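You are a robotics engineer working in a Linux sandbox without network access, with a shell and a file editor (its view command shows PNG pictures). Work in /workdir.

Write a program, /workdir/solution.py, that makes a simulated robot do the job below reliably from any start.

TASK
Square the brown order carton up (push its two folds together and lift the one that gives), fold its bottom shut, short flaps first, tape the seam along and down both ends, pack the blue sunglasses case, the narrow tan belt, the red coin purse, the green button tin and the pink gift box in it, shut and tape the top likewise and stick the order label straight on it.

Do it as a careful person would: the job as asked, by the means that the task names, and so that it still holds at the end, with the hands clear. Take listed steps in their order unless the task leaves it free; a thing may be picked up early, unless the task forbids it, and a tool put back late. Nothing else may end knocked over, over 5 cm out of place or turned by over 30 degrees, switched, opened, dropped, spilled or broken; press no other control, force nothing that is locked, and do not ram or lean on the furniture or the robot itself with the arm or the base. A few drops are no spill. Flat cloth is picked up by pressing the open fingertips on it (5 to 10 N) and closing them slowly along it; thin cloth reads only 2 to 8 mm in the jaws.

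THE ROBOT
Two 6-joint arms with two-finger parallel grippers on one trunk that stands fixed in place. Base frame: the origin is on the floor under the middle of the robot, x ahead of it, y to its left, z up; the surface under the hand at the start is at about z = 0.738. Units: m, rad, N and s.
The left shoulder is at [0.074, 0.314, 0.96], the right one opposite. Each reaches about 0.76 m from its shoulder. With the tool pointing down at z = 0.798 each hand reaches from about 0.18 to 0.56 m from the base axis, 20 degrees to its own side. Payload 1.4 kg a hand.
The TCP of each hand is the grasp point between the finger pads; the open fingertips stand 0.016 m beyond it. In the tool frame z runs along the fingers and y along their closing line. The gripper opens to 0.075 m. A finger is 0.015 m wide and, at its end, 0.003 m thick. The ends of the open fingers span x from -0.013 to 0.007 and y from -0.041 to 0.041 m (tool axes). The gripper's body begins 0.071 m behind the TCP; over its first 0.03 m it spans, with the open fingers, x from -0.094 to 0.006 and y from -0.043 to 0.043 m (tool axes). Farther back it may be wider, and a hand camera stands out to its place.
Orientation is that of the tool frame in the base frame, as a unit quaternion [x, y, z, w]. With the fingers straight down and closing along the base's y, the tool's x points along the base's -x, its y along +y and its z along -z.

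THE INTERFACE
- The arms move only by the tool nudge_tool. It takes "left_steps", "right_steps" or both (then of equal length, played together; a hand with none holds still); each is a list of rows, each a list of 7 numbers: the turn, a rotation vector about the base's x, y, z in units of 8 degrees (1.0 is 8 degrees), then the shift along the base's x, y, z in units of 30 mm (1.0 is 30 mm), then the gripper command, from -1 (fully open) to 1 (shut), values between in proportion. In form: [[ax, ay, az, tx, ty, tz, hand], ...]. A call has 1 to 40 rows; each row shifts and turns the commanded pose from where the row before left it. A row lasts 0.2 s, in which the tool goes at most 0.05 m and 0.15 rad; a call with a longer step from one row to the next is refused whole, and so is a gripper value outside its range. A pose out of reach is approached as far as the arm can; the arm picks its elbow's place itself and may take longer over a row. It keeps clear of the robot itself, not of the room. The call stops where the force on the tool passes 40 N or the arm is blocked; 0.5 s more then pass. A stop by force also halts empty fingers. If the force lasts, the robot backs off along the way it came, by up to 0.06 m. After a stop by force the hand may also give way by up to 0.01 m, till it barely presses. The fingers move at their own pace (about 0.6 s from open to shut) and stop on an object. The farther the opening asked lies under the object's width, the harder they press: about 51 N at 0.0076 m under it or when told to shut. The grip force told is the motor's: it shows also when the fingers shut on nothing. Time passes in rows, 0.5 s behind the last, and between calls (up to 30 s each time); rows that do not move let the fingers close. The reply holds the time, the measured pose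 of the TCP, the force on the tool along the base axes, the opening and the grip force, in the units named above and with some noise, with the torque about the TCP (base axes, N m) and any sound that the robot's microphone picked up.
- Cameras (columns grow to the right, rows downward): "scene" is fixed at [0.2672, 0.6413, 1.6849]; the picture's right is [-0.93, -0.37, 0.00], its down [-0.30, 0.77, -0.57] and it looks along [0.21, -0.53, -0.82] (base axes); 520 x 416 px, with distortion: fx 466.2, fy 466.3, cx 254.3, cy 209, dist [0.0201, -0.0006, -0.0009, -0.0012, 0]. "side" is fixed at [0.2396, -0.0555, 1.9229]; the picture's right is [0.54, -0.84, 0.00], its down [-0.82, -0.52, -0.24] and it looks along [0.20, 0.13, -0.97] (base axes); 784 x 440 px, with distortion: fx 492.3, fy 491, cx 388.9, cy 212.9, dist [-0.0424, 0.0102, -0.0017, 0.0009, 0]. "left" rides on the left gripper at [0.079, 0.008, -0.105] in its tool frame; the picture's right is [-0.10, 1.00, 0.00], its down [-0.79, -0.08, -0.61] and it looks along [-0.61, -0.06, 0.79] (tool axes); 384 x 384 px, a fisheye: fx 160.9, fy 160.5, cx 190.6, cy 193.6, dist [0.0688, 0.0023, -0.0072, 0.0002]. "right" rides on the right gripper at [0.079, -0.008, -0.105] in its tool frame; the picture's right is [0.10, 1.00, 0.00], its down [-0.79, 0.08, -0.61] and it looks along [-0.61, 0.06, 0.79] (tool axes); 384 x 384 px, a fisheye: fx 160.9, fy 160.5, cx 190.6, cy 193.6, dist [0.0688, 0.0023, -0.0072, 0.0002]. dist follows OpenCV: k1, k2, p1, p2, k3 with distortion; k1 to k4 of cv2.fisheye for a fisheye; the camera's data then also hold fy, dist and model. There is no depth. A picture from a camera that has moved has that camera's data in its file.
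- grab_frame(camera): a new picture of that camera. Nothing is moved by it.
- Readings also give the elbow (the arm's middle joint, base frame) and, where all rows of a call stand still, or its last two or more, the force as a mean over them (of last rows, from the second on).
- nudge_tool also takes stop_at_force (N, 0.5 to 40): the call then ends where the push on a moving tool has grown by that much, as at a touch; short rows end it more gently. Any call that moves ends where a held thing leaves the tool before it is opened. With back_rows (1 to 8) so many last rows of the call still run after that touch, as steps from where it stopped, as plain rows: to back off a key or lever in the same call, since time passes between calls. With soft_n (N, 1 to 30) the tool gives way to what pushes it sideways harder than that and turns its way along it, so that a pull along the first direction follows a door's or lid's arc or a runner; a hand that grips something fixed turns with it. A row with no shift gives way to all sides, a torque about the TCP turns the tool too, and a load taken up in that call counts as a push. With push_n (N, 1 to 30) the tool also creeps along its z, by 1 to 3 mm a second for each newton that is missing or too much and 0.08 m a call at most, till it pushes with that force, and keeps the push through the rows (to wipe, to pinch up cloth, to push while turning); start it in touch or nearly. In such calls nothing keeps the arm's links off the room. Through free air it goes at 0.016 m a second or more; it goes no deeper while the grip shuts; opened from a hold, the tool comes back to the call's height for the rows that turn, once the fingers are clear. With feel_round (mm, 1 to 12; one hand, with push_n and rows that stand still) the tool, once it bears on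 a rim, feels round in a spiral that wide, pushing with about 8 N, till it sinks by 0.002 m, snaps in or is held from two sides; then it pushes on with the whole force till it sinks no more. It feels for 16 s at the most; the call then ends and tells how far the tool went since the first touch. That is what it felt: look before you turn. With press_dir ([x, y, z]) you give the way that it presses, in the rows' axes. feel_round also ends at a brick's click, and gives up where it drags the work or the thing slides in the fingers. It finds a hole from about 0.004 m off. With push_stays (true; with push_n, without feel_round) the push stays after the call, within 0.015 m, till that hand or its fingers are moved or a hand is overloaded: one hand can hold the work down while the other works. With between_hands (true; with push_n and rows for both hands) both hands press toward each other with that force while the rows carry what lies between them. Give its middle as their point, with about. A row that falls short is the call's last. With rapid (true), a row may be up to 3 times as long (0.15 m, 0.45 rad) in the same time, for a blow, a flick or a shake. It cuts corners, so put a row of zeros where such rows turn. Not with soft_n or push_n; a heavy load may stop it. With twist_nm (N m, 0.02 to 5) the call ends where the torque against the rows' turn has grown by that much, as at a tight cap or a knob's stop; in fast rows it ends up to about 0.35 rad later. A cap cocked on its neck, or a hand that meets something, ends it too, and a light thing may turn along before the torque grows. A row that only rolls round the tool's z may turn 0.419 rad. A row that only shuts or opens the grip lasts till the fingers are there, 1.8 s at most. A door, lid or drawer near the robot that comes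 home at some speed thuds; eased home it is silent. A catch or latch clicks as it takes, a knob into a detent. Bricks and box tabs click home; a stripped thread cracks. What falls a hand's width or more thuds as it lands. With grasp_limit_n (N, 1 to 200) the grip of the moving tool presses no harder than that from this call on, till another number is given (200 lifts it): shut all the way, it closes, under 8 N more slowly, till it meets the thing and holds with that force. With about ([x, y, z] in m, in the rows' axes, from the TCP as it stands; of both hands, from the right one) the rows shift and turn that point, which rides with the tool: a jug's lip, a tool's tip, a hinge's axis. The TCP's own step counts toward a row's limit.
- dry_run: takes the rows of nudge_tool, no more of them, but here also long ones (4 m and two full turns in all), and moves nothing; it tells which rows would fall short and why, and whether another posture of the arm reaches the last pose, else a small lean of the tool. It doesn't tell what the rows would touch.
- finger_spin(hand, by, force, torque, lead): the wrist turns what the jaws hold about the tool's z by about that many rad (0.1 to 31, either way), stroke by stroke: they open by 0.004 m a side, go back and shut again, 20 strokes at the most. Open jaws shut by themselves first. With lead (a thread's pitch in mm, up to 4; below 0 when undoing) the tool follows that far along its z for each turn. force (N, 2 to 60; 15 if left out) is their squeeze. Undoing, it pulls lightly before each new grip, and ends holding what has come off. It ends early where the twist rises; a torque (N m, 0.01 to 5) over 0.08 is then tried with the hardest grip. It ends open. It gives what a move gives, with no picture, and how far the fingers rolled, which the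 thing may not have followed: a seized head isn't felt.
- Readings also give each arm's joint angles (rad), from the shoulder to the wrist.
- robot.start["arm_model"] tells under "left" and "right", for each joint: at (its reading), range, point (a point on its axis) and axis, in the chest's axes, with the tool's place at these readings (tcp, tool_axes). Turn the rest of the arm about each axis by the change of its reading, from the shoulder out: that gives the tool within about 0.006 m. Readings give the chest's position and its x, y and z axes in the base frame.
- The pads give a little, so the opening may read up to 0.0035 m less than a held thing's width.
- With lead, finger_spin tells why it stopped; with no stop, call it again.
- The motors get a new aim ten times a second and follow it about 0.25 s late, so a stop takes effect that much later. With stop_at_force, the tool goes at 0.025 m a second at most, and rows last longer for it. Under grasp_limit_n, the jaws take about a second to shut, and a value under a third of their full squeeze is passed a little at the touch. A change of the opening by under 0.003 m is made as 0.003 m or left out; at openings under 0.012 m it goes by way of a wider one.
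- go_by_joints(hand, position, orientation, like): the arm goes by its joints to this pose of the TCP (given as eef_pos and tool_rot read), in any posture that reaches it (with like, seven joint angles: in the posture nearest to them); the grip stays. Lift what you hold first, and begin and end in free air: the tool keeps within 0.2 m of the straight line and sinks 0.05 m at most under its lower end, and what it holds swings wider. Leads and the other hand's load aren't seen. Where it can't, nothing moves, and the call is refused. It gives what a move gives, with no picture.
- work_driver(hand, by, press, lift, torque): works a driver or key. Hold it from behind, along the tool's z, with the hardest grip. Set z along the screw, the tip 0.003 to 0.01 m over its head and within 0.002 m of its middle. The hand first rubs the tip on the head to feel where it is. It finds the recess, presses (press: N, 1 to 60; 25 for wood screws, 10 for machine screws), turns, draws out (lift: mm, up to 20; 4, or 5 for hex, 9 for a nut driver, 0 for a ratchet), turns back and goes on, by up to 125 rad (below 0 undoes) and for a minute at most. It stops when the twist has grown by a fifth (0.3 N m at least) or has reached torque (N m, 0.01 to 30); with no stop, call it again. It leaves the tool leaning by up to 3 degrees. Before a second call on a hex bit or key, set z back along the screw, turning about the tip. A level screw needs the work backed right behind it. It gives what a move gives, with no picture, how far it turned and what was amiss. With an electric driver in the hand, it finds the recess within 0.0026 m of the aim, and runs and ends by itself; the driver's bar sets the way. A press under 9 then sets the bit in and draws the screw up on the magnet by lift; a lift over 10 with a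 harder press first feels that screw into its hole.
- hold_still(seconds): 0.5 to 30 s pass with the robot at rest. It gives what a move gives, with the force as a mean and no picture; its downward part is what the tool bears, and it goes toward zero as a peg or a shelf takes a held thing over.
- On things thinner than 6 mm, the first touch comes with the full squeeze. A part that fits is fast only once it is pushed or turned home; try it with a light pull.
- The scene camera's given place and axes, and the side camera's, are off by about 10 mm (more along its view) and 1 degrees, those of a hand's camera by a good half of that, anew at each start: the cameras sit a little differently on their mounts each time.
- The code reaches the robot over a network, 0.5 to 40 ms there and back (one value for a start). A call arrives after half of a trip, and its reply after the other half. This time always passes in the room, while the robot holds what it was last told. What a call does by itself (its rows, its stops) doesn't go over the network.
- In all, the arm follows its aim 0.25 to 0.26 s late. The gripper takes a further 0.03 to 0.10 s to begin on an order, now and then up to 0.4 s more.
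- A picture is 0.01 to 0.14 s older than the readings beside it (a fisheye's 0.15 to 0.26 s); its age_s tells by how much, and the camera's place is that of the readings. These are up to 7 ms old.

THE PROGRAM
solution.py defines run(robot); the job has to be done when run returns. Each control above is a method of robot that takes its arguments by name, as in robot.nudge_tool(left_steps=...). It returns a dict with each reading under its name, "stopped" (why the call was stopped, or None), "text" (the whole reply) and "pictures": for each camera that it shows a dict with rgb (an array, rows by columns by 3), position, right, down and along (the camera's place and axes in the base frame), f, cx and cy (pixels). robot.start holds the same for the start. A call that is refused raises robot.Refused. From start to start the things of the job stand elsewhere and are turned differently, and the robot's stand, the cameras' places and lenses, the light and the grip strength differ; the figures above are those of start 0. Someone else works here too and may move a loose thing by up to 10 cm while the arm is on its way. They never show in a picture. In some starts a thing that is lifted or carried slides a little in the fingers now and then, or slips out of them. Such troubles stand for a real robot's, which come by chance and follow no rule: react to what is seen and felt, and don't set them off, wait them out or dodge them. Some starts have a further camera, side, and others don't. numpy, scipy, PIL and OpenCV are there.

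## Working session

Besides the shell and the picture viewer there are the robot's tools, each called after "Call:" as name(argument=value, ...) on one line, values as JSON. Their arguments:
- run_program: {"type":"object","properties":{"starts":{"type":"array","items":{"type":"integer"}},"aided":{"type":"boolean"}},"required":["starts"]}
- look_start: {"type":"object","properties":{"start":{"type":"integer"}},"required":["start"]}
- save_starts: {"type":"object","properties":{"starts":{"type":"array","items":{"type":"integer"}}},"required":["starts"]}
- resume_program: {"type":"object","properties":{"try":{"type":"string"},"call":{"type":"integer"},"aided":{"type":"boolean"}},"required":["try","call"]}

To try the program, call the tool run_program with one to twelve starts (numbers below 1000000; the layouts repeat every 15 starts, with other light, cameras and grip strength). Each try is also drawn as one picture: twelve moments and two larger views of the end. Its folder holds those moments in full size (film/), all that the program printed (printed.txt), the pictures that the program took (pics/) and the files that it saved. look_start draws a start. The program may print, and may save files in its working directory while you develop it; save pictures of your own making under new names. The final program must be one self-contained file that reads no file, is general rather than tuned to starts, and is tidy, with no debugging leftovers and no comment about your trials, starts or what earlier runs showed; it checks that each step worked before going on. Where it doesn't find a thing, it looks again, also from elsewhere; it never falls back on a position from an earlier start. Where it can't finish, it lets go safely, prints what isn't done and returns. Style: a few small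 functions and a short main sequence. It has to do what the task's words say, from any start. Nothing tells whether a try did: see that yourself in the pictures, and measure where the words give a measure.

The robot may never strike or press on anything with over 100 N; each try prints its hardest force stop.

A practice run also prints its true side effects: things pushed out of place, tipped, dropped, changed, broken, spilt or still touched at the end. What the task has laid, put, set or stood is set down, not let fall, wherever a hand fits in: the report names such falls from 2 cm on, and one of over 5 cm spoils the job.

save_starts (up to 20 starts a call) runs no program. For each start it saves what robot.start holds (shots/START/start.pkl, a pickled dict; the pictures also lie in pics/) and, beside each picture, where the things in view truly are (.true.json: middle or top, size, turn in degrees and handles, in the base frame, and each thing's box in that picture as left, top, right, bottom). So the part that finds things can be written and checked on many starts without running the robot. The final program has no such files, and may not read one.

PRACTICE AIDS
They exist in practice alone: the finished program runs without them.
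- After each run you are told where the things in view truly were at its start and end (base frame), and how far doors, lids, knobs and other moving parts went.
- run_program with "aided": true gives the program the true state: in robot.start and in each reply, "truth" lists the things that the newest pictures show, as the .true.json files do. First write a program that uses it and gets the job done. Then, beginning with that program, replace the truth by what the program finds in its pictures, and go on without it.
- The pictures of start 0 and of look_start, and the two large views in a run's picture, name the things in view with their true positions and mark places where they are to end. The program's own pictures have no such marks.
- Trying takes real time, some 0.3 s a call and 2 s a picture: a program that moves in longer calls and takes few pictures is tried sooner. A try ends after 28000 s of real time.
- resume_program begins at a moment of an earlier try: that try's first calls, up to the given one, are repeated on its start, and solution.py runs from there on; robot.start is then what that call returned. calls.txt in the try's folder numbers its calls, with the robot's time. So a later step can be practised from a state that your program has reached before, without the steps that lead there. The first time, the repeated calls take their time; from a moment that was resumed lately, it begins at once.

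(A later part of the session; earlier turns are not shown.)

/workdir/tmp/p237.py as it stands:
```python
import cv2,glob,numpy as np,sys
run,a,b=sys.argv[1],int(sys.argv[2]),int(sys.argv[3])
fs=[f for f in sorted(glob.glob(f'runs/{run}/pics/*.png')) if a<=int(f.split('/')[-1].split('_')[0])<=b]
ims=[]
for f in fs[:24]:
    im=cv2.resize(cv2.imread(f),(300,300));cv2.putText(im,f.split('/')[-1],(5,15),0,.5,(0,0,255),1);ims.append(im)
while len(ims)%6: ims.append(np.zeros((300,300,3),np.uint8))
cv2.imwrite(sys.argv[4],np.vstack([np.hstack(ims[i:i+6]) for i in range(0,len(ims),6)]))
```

View /workdir/tmp/c.png

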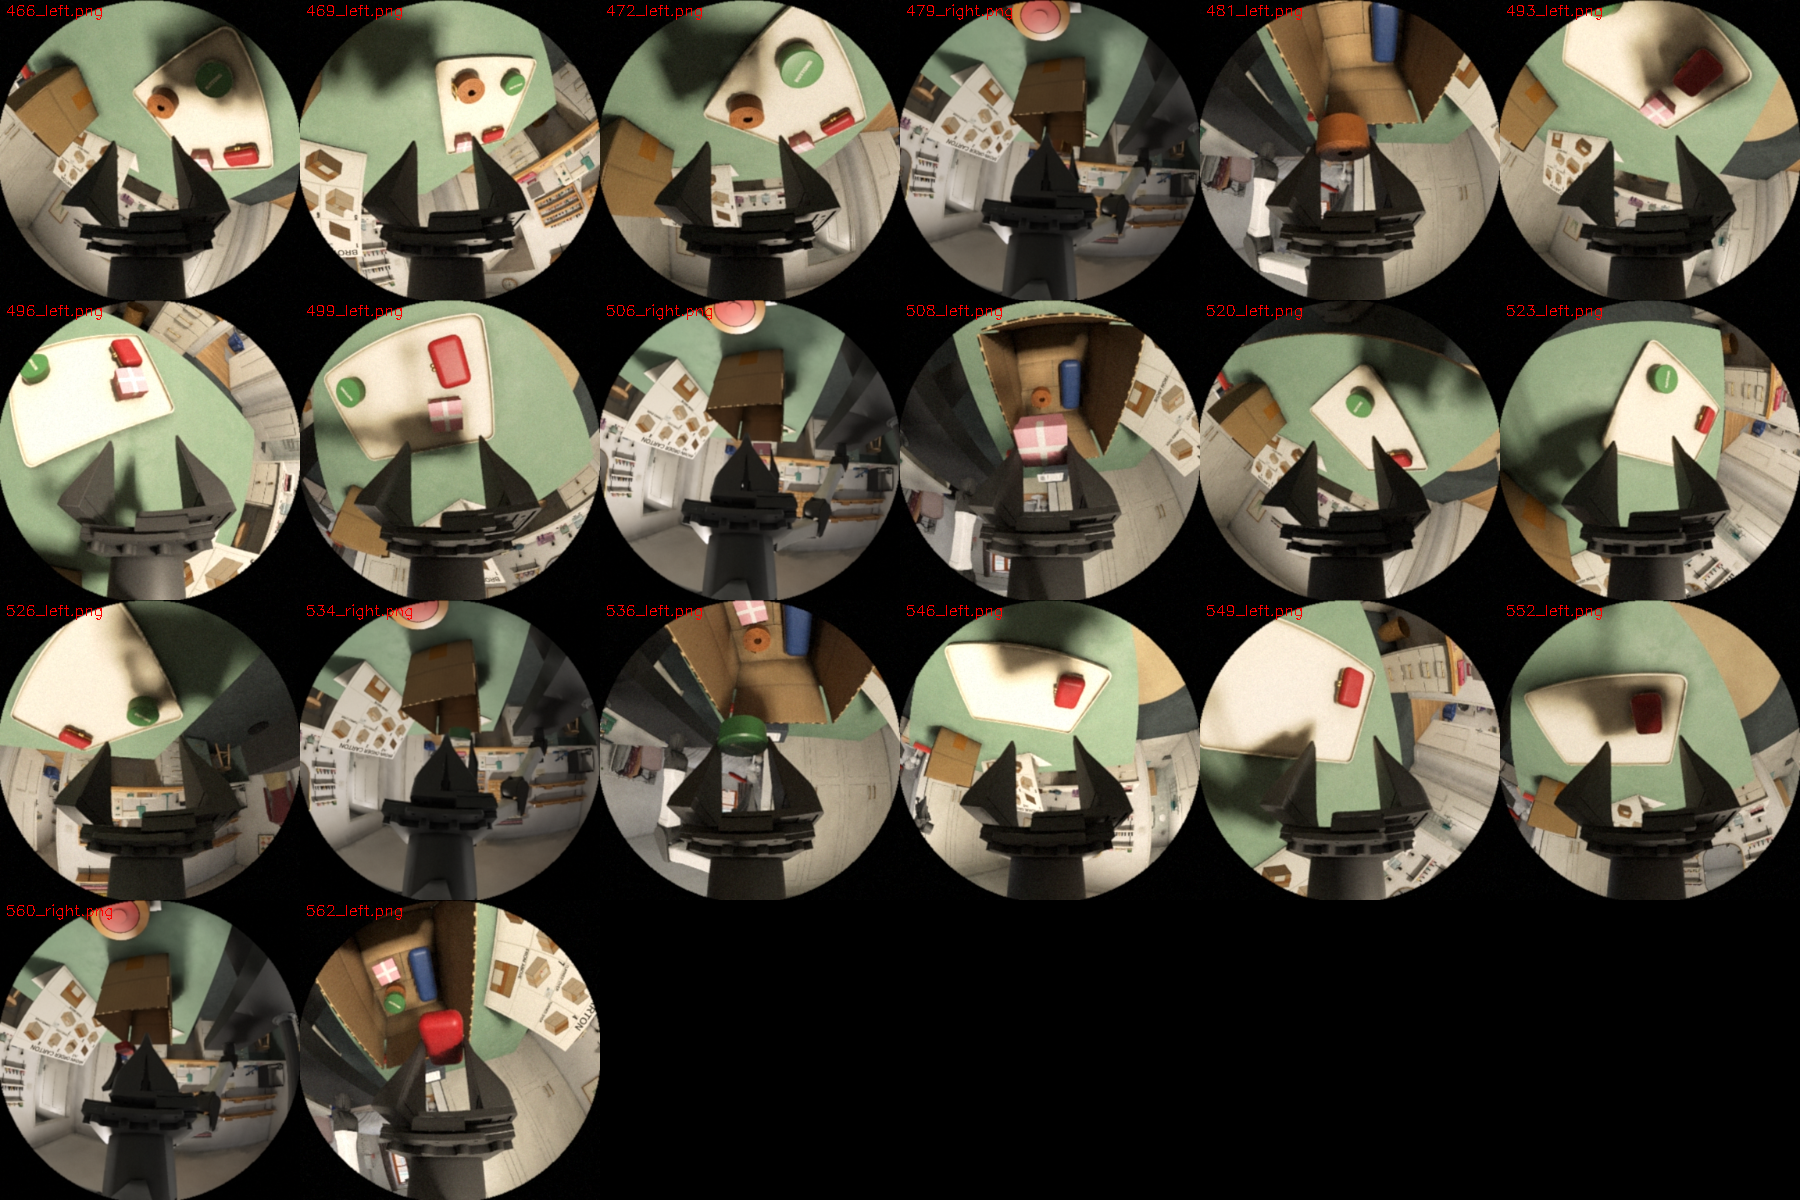

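View /workdir/tmp/ends.png

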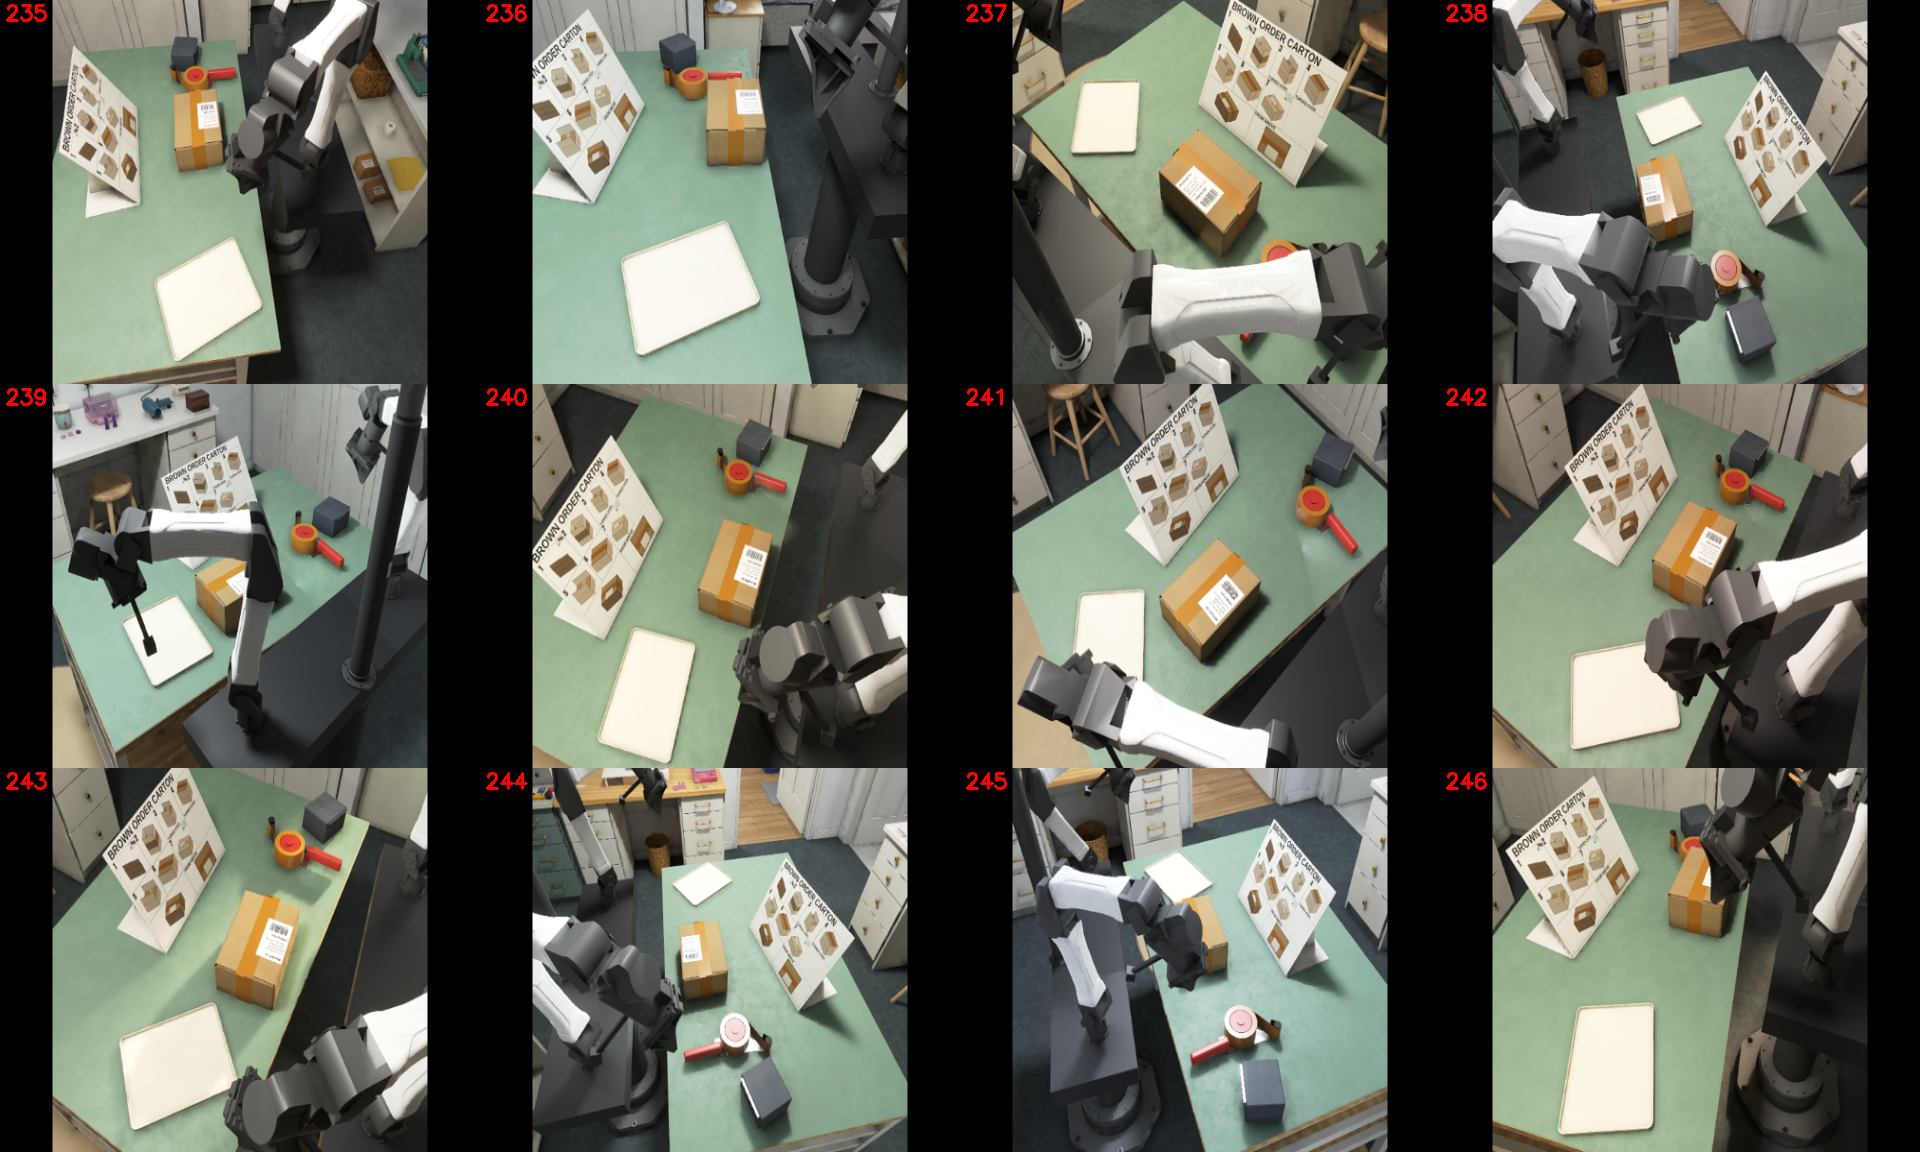

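```bash
cd /workdir && ./py tmp/p237.py 105_start237 570 600 tmp/c.png; cmp solution.py old/solution_105.py && echo same; grep -nEi "truth|debug|todo|trial|start [0-9]|run [0-9]|imwrite|pickle|\bopen\(|np\.load" solution.py; grep -n "print(" solution.py; sed -n 1,25p solution.py; cat > tmp/slips.py <<'E'
import cv2,glob,numpy as np,sys
def sheet(run,a,b,cam,to):
    fs=[f for f in sorted(glob.glob(f'runs/{run}/pics/*_{cam}.png')) if a<=int(f.split('/')[-1].split('_')[0])<=b]
    ims=[]
    for f in fs:
        im=cv2.resize(cv2.imread(f)[:260,50:334],(170,156));cv2.putText(im,run[-3:]+' '+f.split('/')[-1][:5],(3,12),0,.42,(0,0,255),1);ims.append(im)
    while len(ims)%11: ims.append(np.zeros((156,170,3),np.uint8))
    return np.vstack([np.hstack(ims[i:i+11]) for i in range(0,len(ims),11)])
cv2.imwrite('tmp/d.png',np.vstack([sheet('105_start239',420,585,'left',0),sheet('105_start243',215,330,'right',0),sheet('105_start243',500,680,'left',0),sheet('105_start244',440,620,'left',0)]))
E
./py tmp/slips.py
```

```text
same
113:        trial = np.clip(best + scale * RANDOM.normal(size=len(best)), -1, 1)
114:        price = cost(*(usual + trial * spread)) + 0.002 * trial @ trial
116:            best, least = trial, price
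628:    trials = spread * RANDOM.uniform(-1, 1, (1, count, 7)) * np.linspace(0, 20, count).clip(0, 1)[:, None]
632:        scores = agreement(views, shape, displaced(guess, np.vstack(trials)), blur)
633:        scores = scores.reshape(trials.shape[:2]) - (abs(trials) > spread)[..., :3].any(-1)
635:        best = trials[scores.argmax(0)[rivals], rivals]
636:        trials = best + scale * step * RANDOM.uniform(-1, 1, (8 + 50 // len(best), *best.shape))
637:        trials[0] = best
1013:                print(f"Trying again: {trouble}.")
1894:            print(f"Stopping: {trouble}. Not done:", ", ".join(name for name, *_ in STEPS[number:]))
"""Sets up the order carton, packs it, tapes it and labels it, with two arms and their cameras.

Poses are 4 x 4 matrices in the base frame. Lengths are in metres; angles that are written out
are in degrees, joint angles in radians.
"""
import collections
import contextlib
import functools
import itertools
import re

import cv2
import numpy as np
from scipy import ndimage, sparse
from scipy.spatial import ConvexHull
from scipy.spatial.transform import Rotation

LEFT, RIGHT = HANDS = ("left", "right")
SIDE, OTHER = {LEFT: 1.0, RIGHT: -1.0}, {LEFT: RIGHT, RIGHT: LEFT}
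X, Y, Z = np.eye(3)
RANDOM = np.random.default_rng(0)


class Trouble(Exception):
    """A step has not worked."""
```

View /workdir/tmp/c.png

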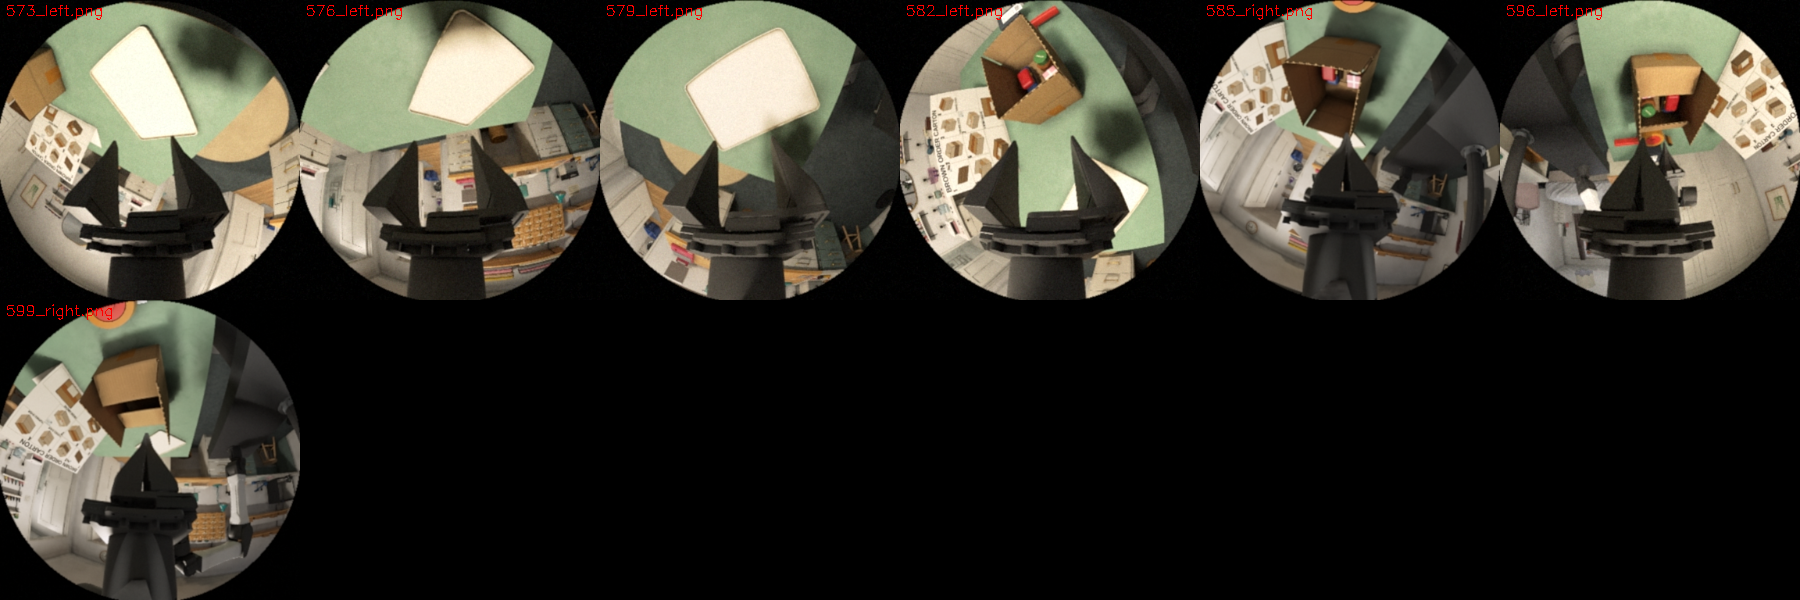

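View /workdir/tmp/d.png

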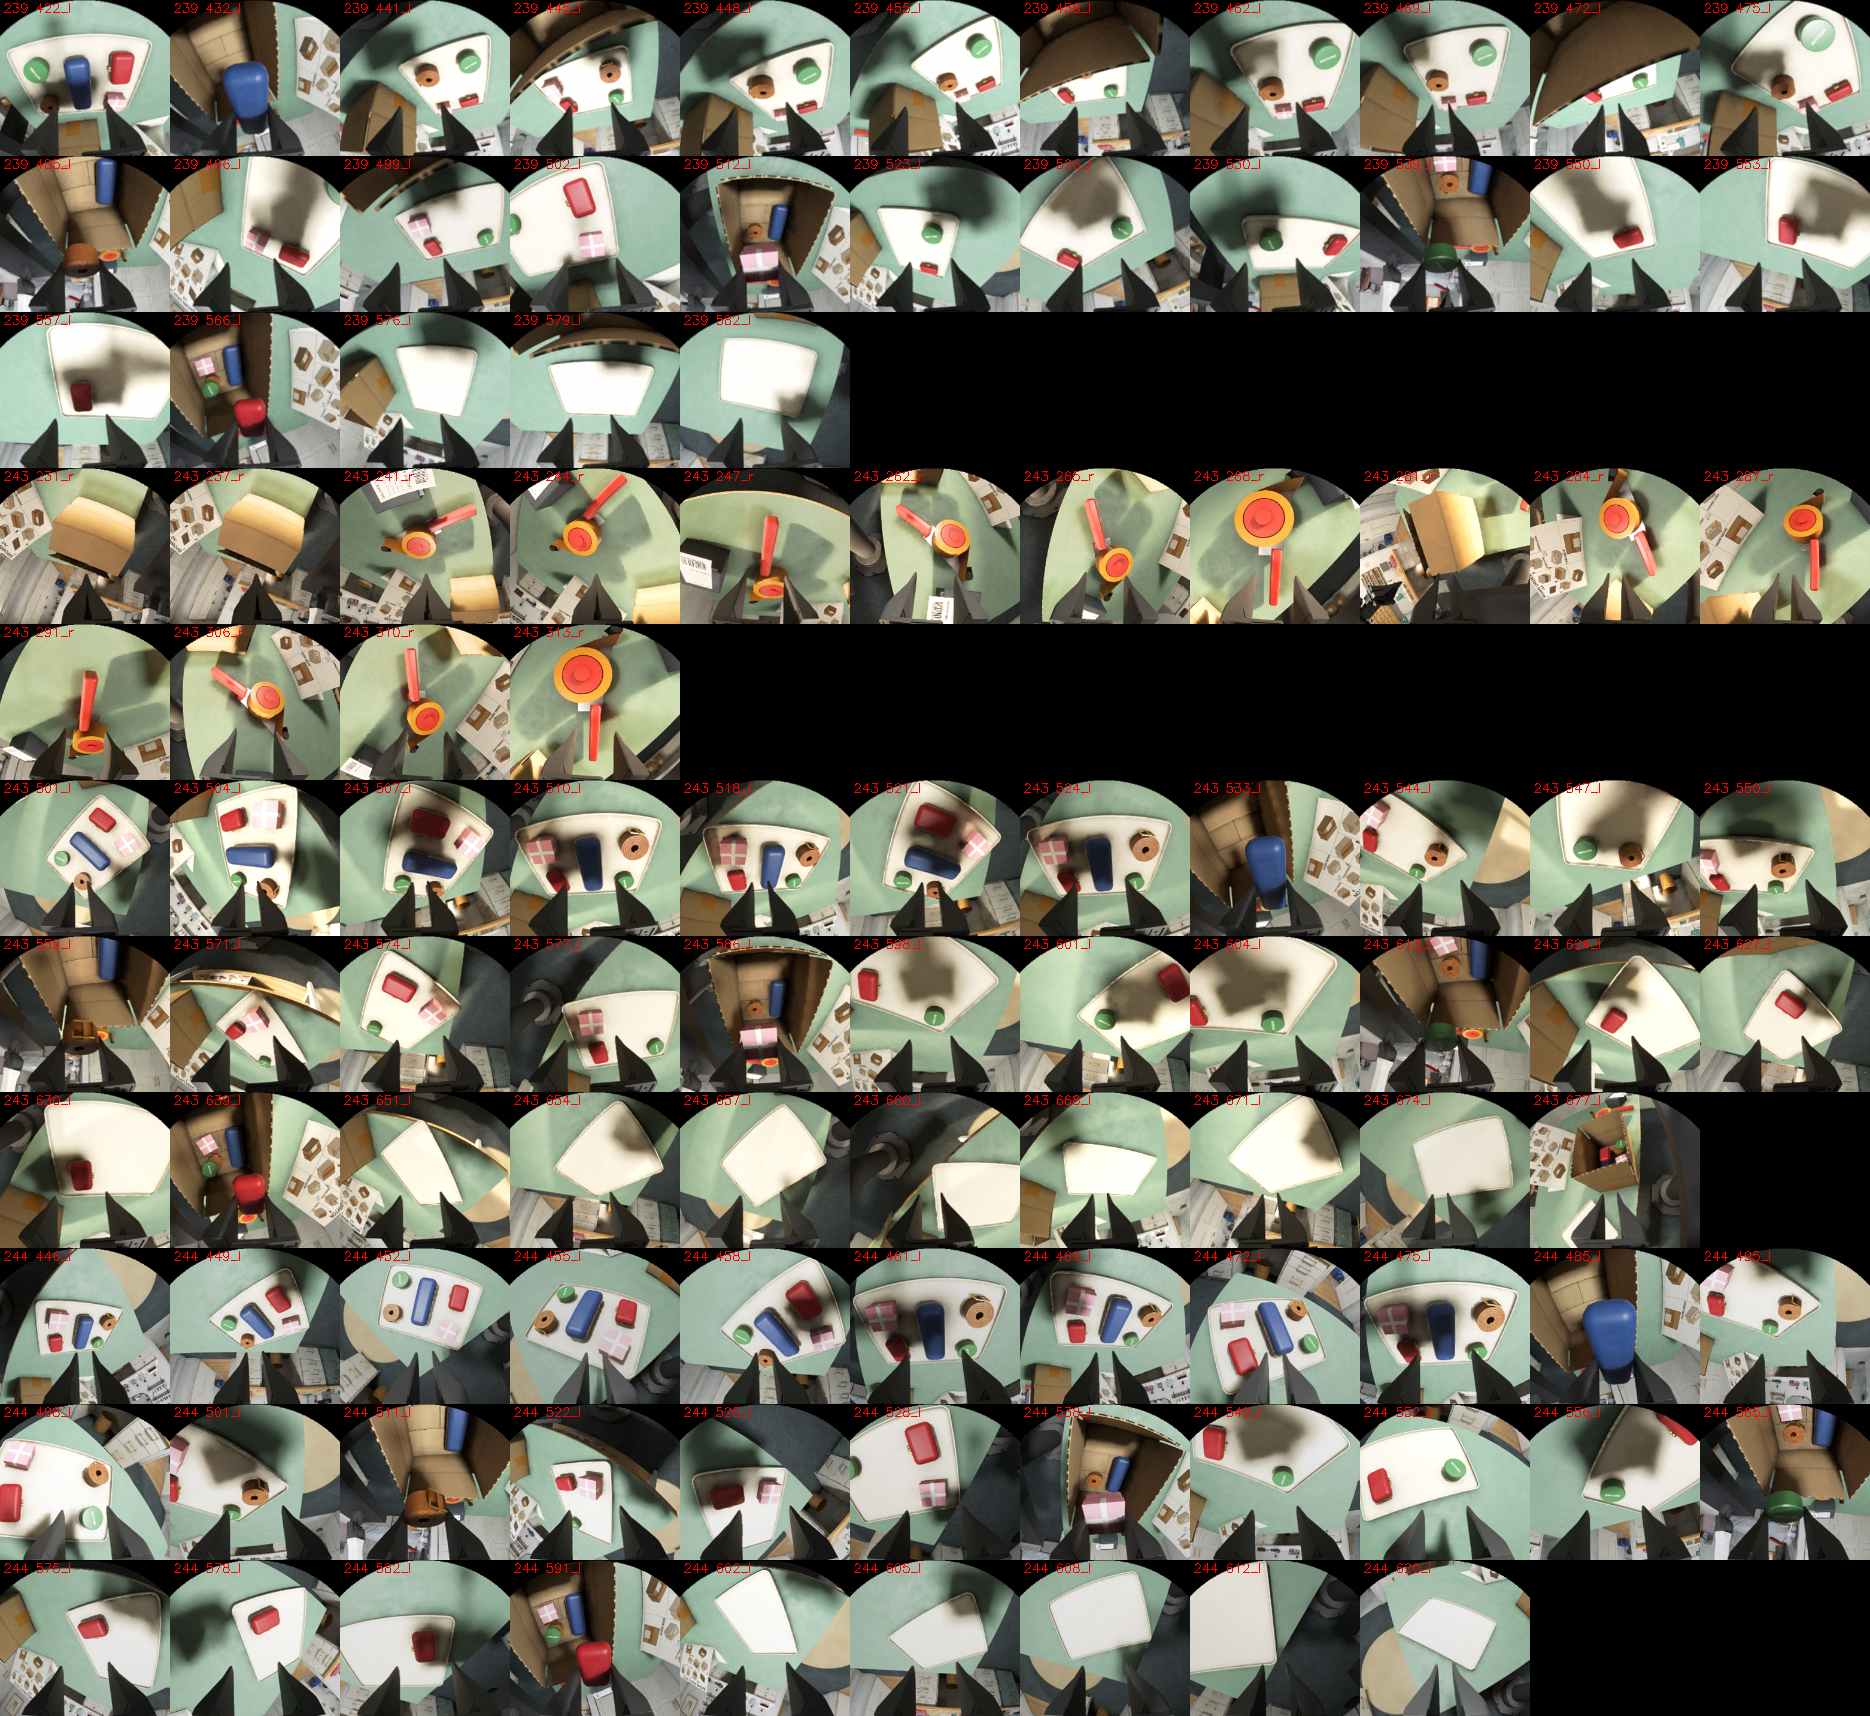

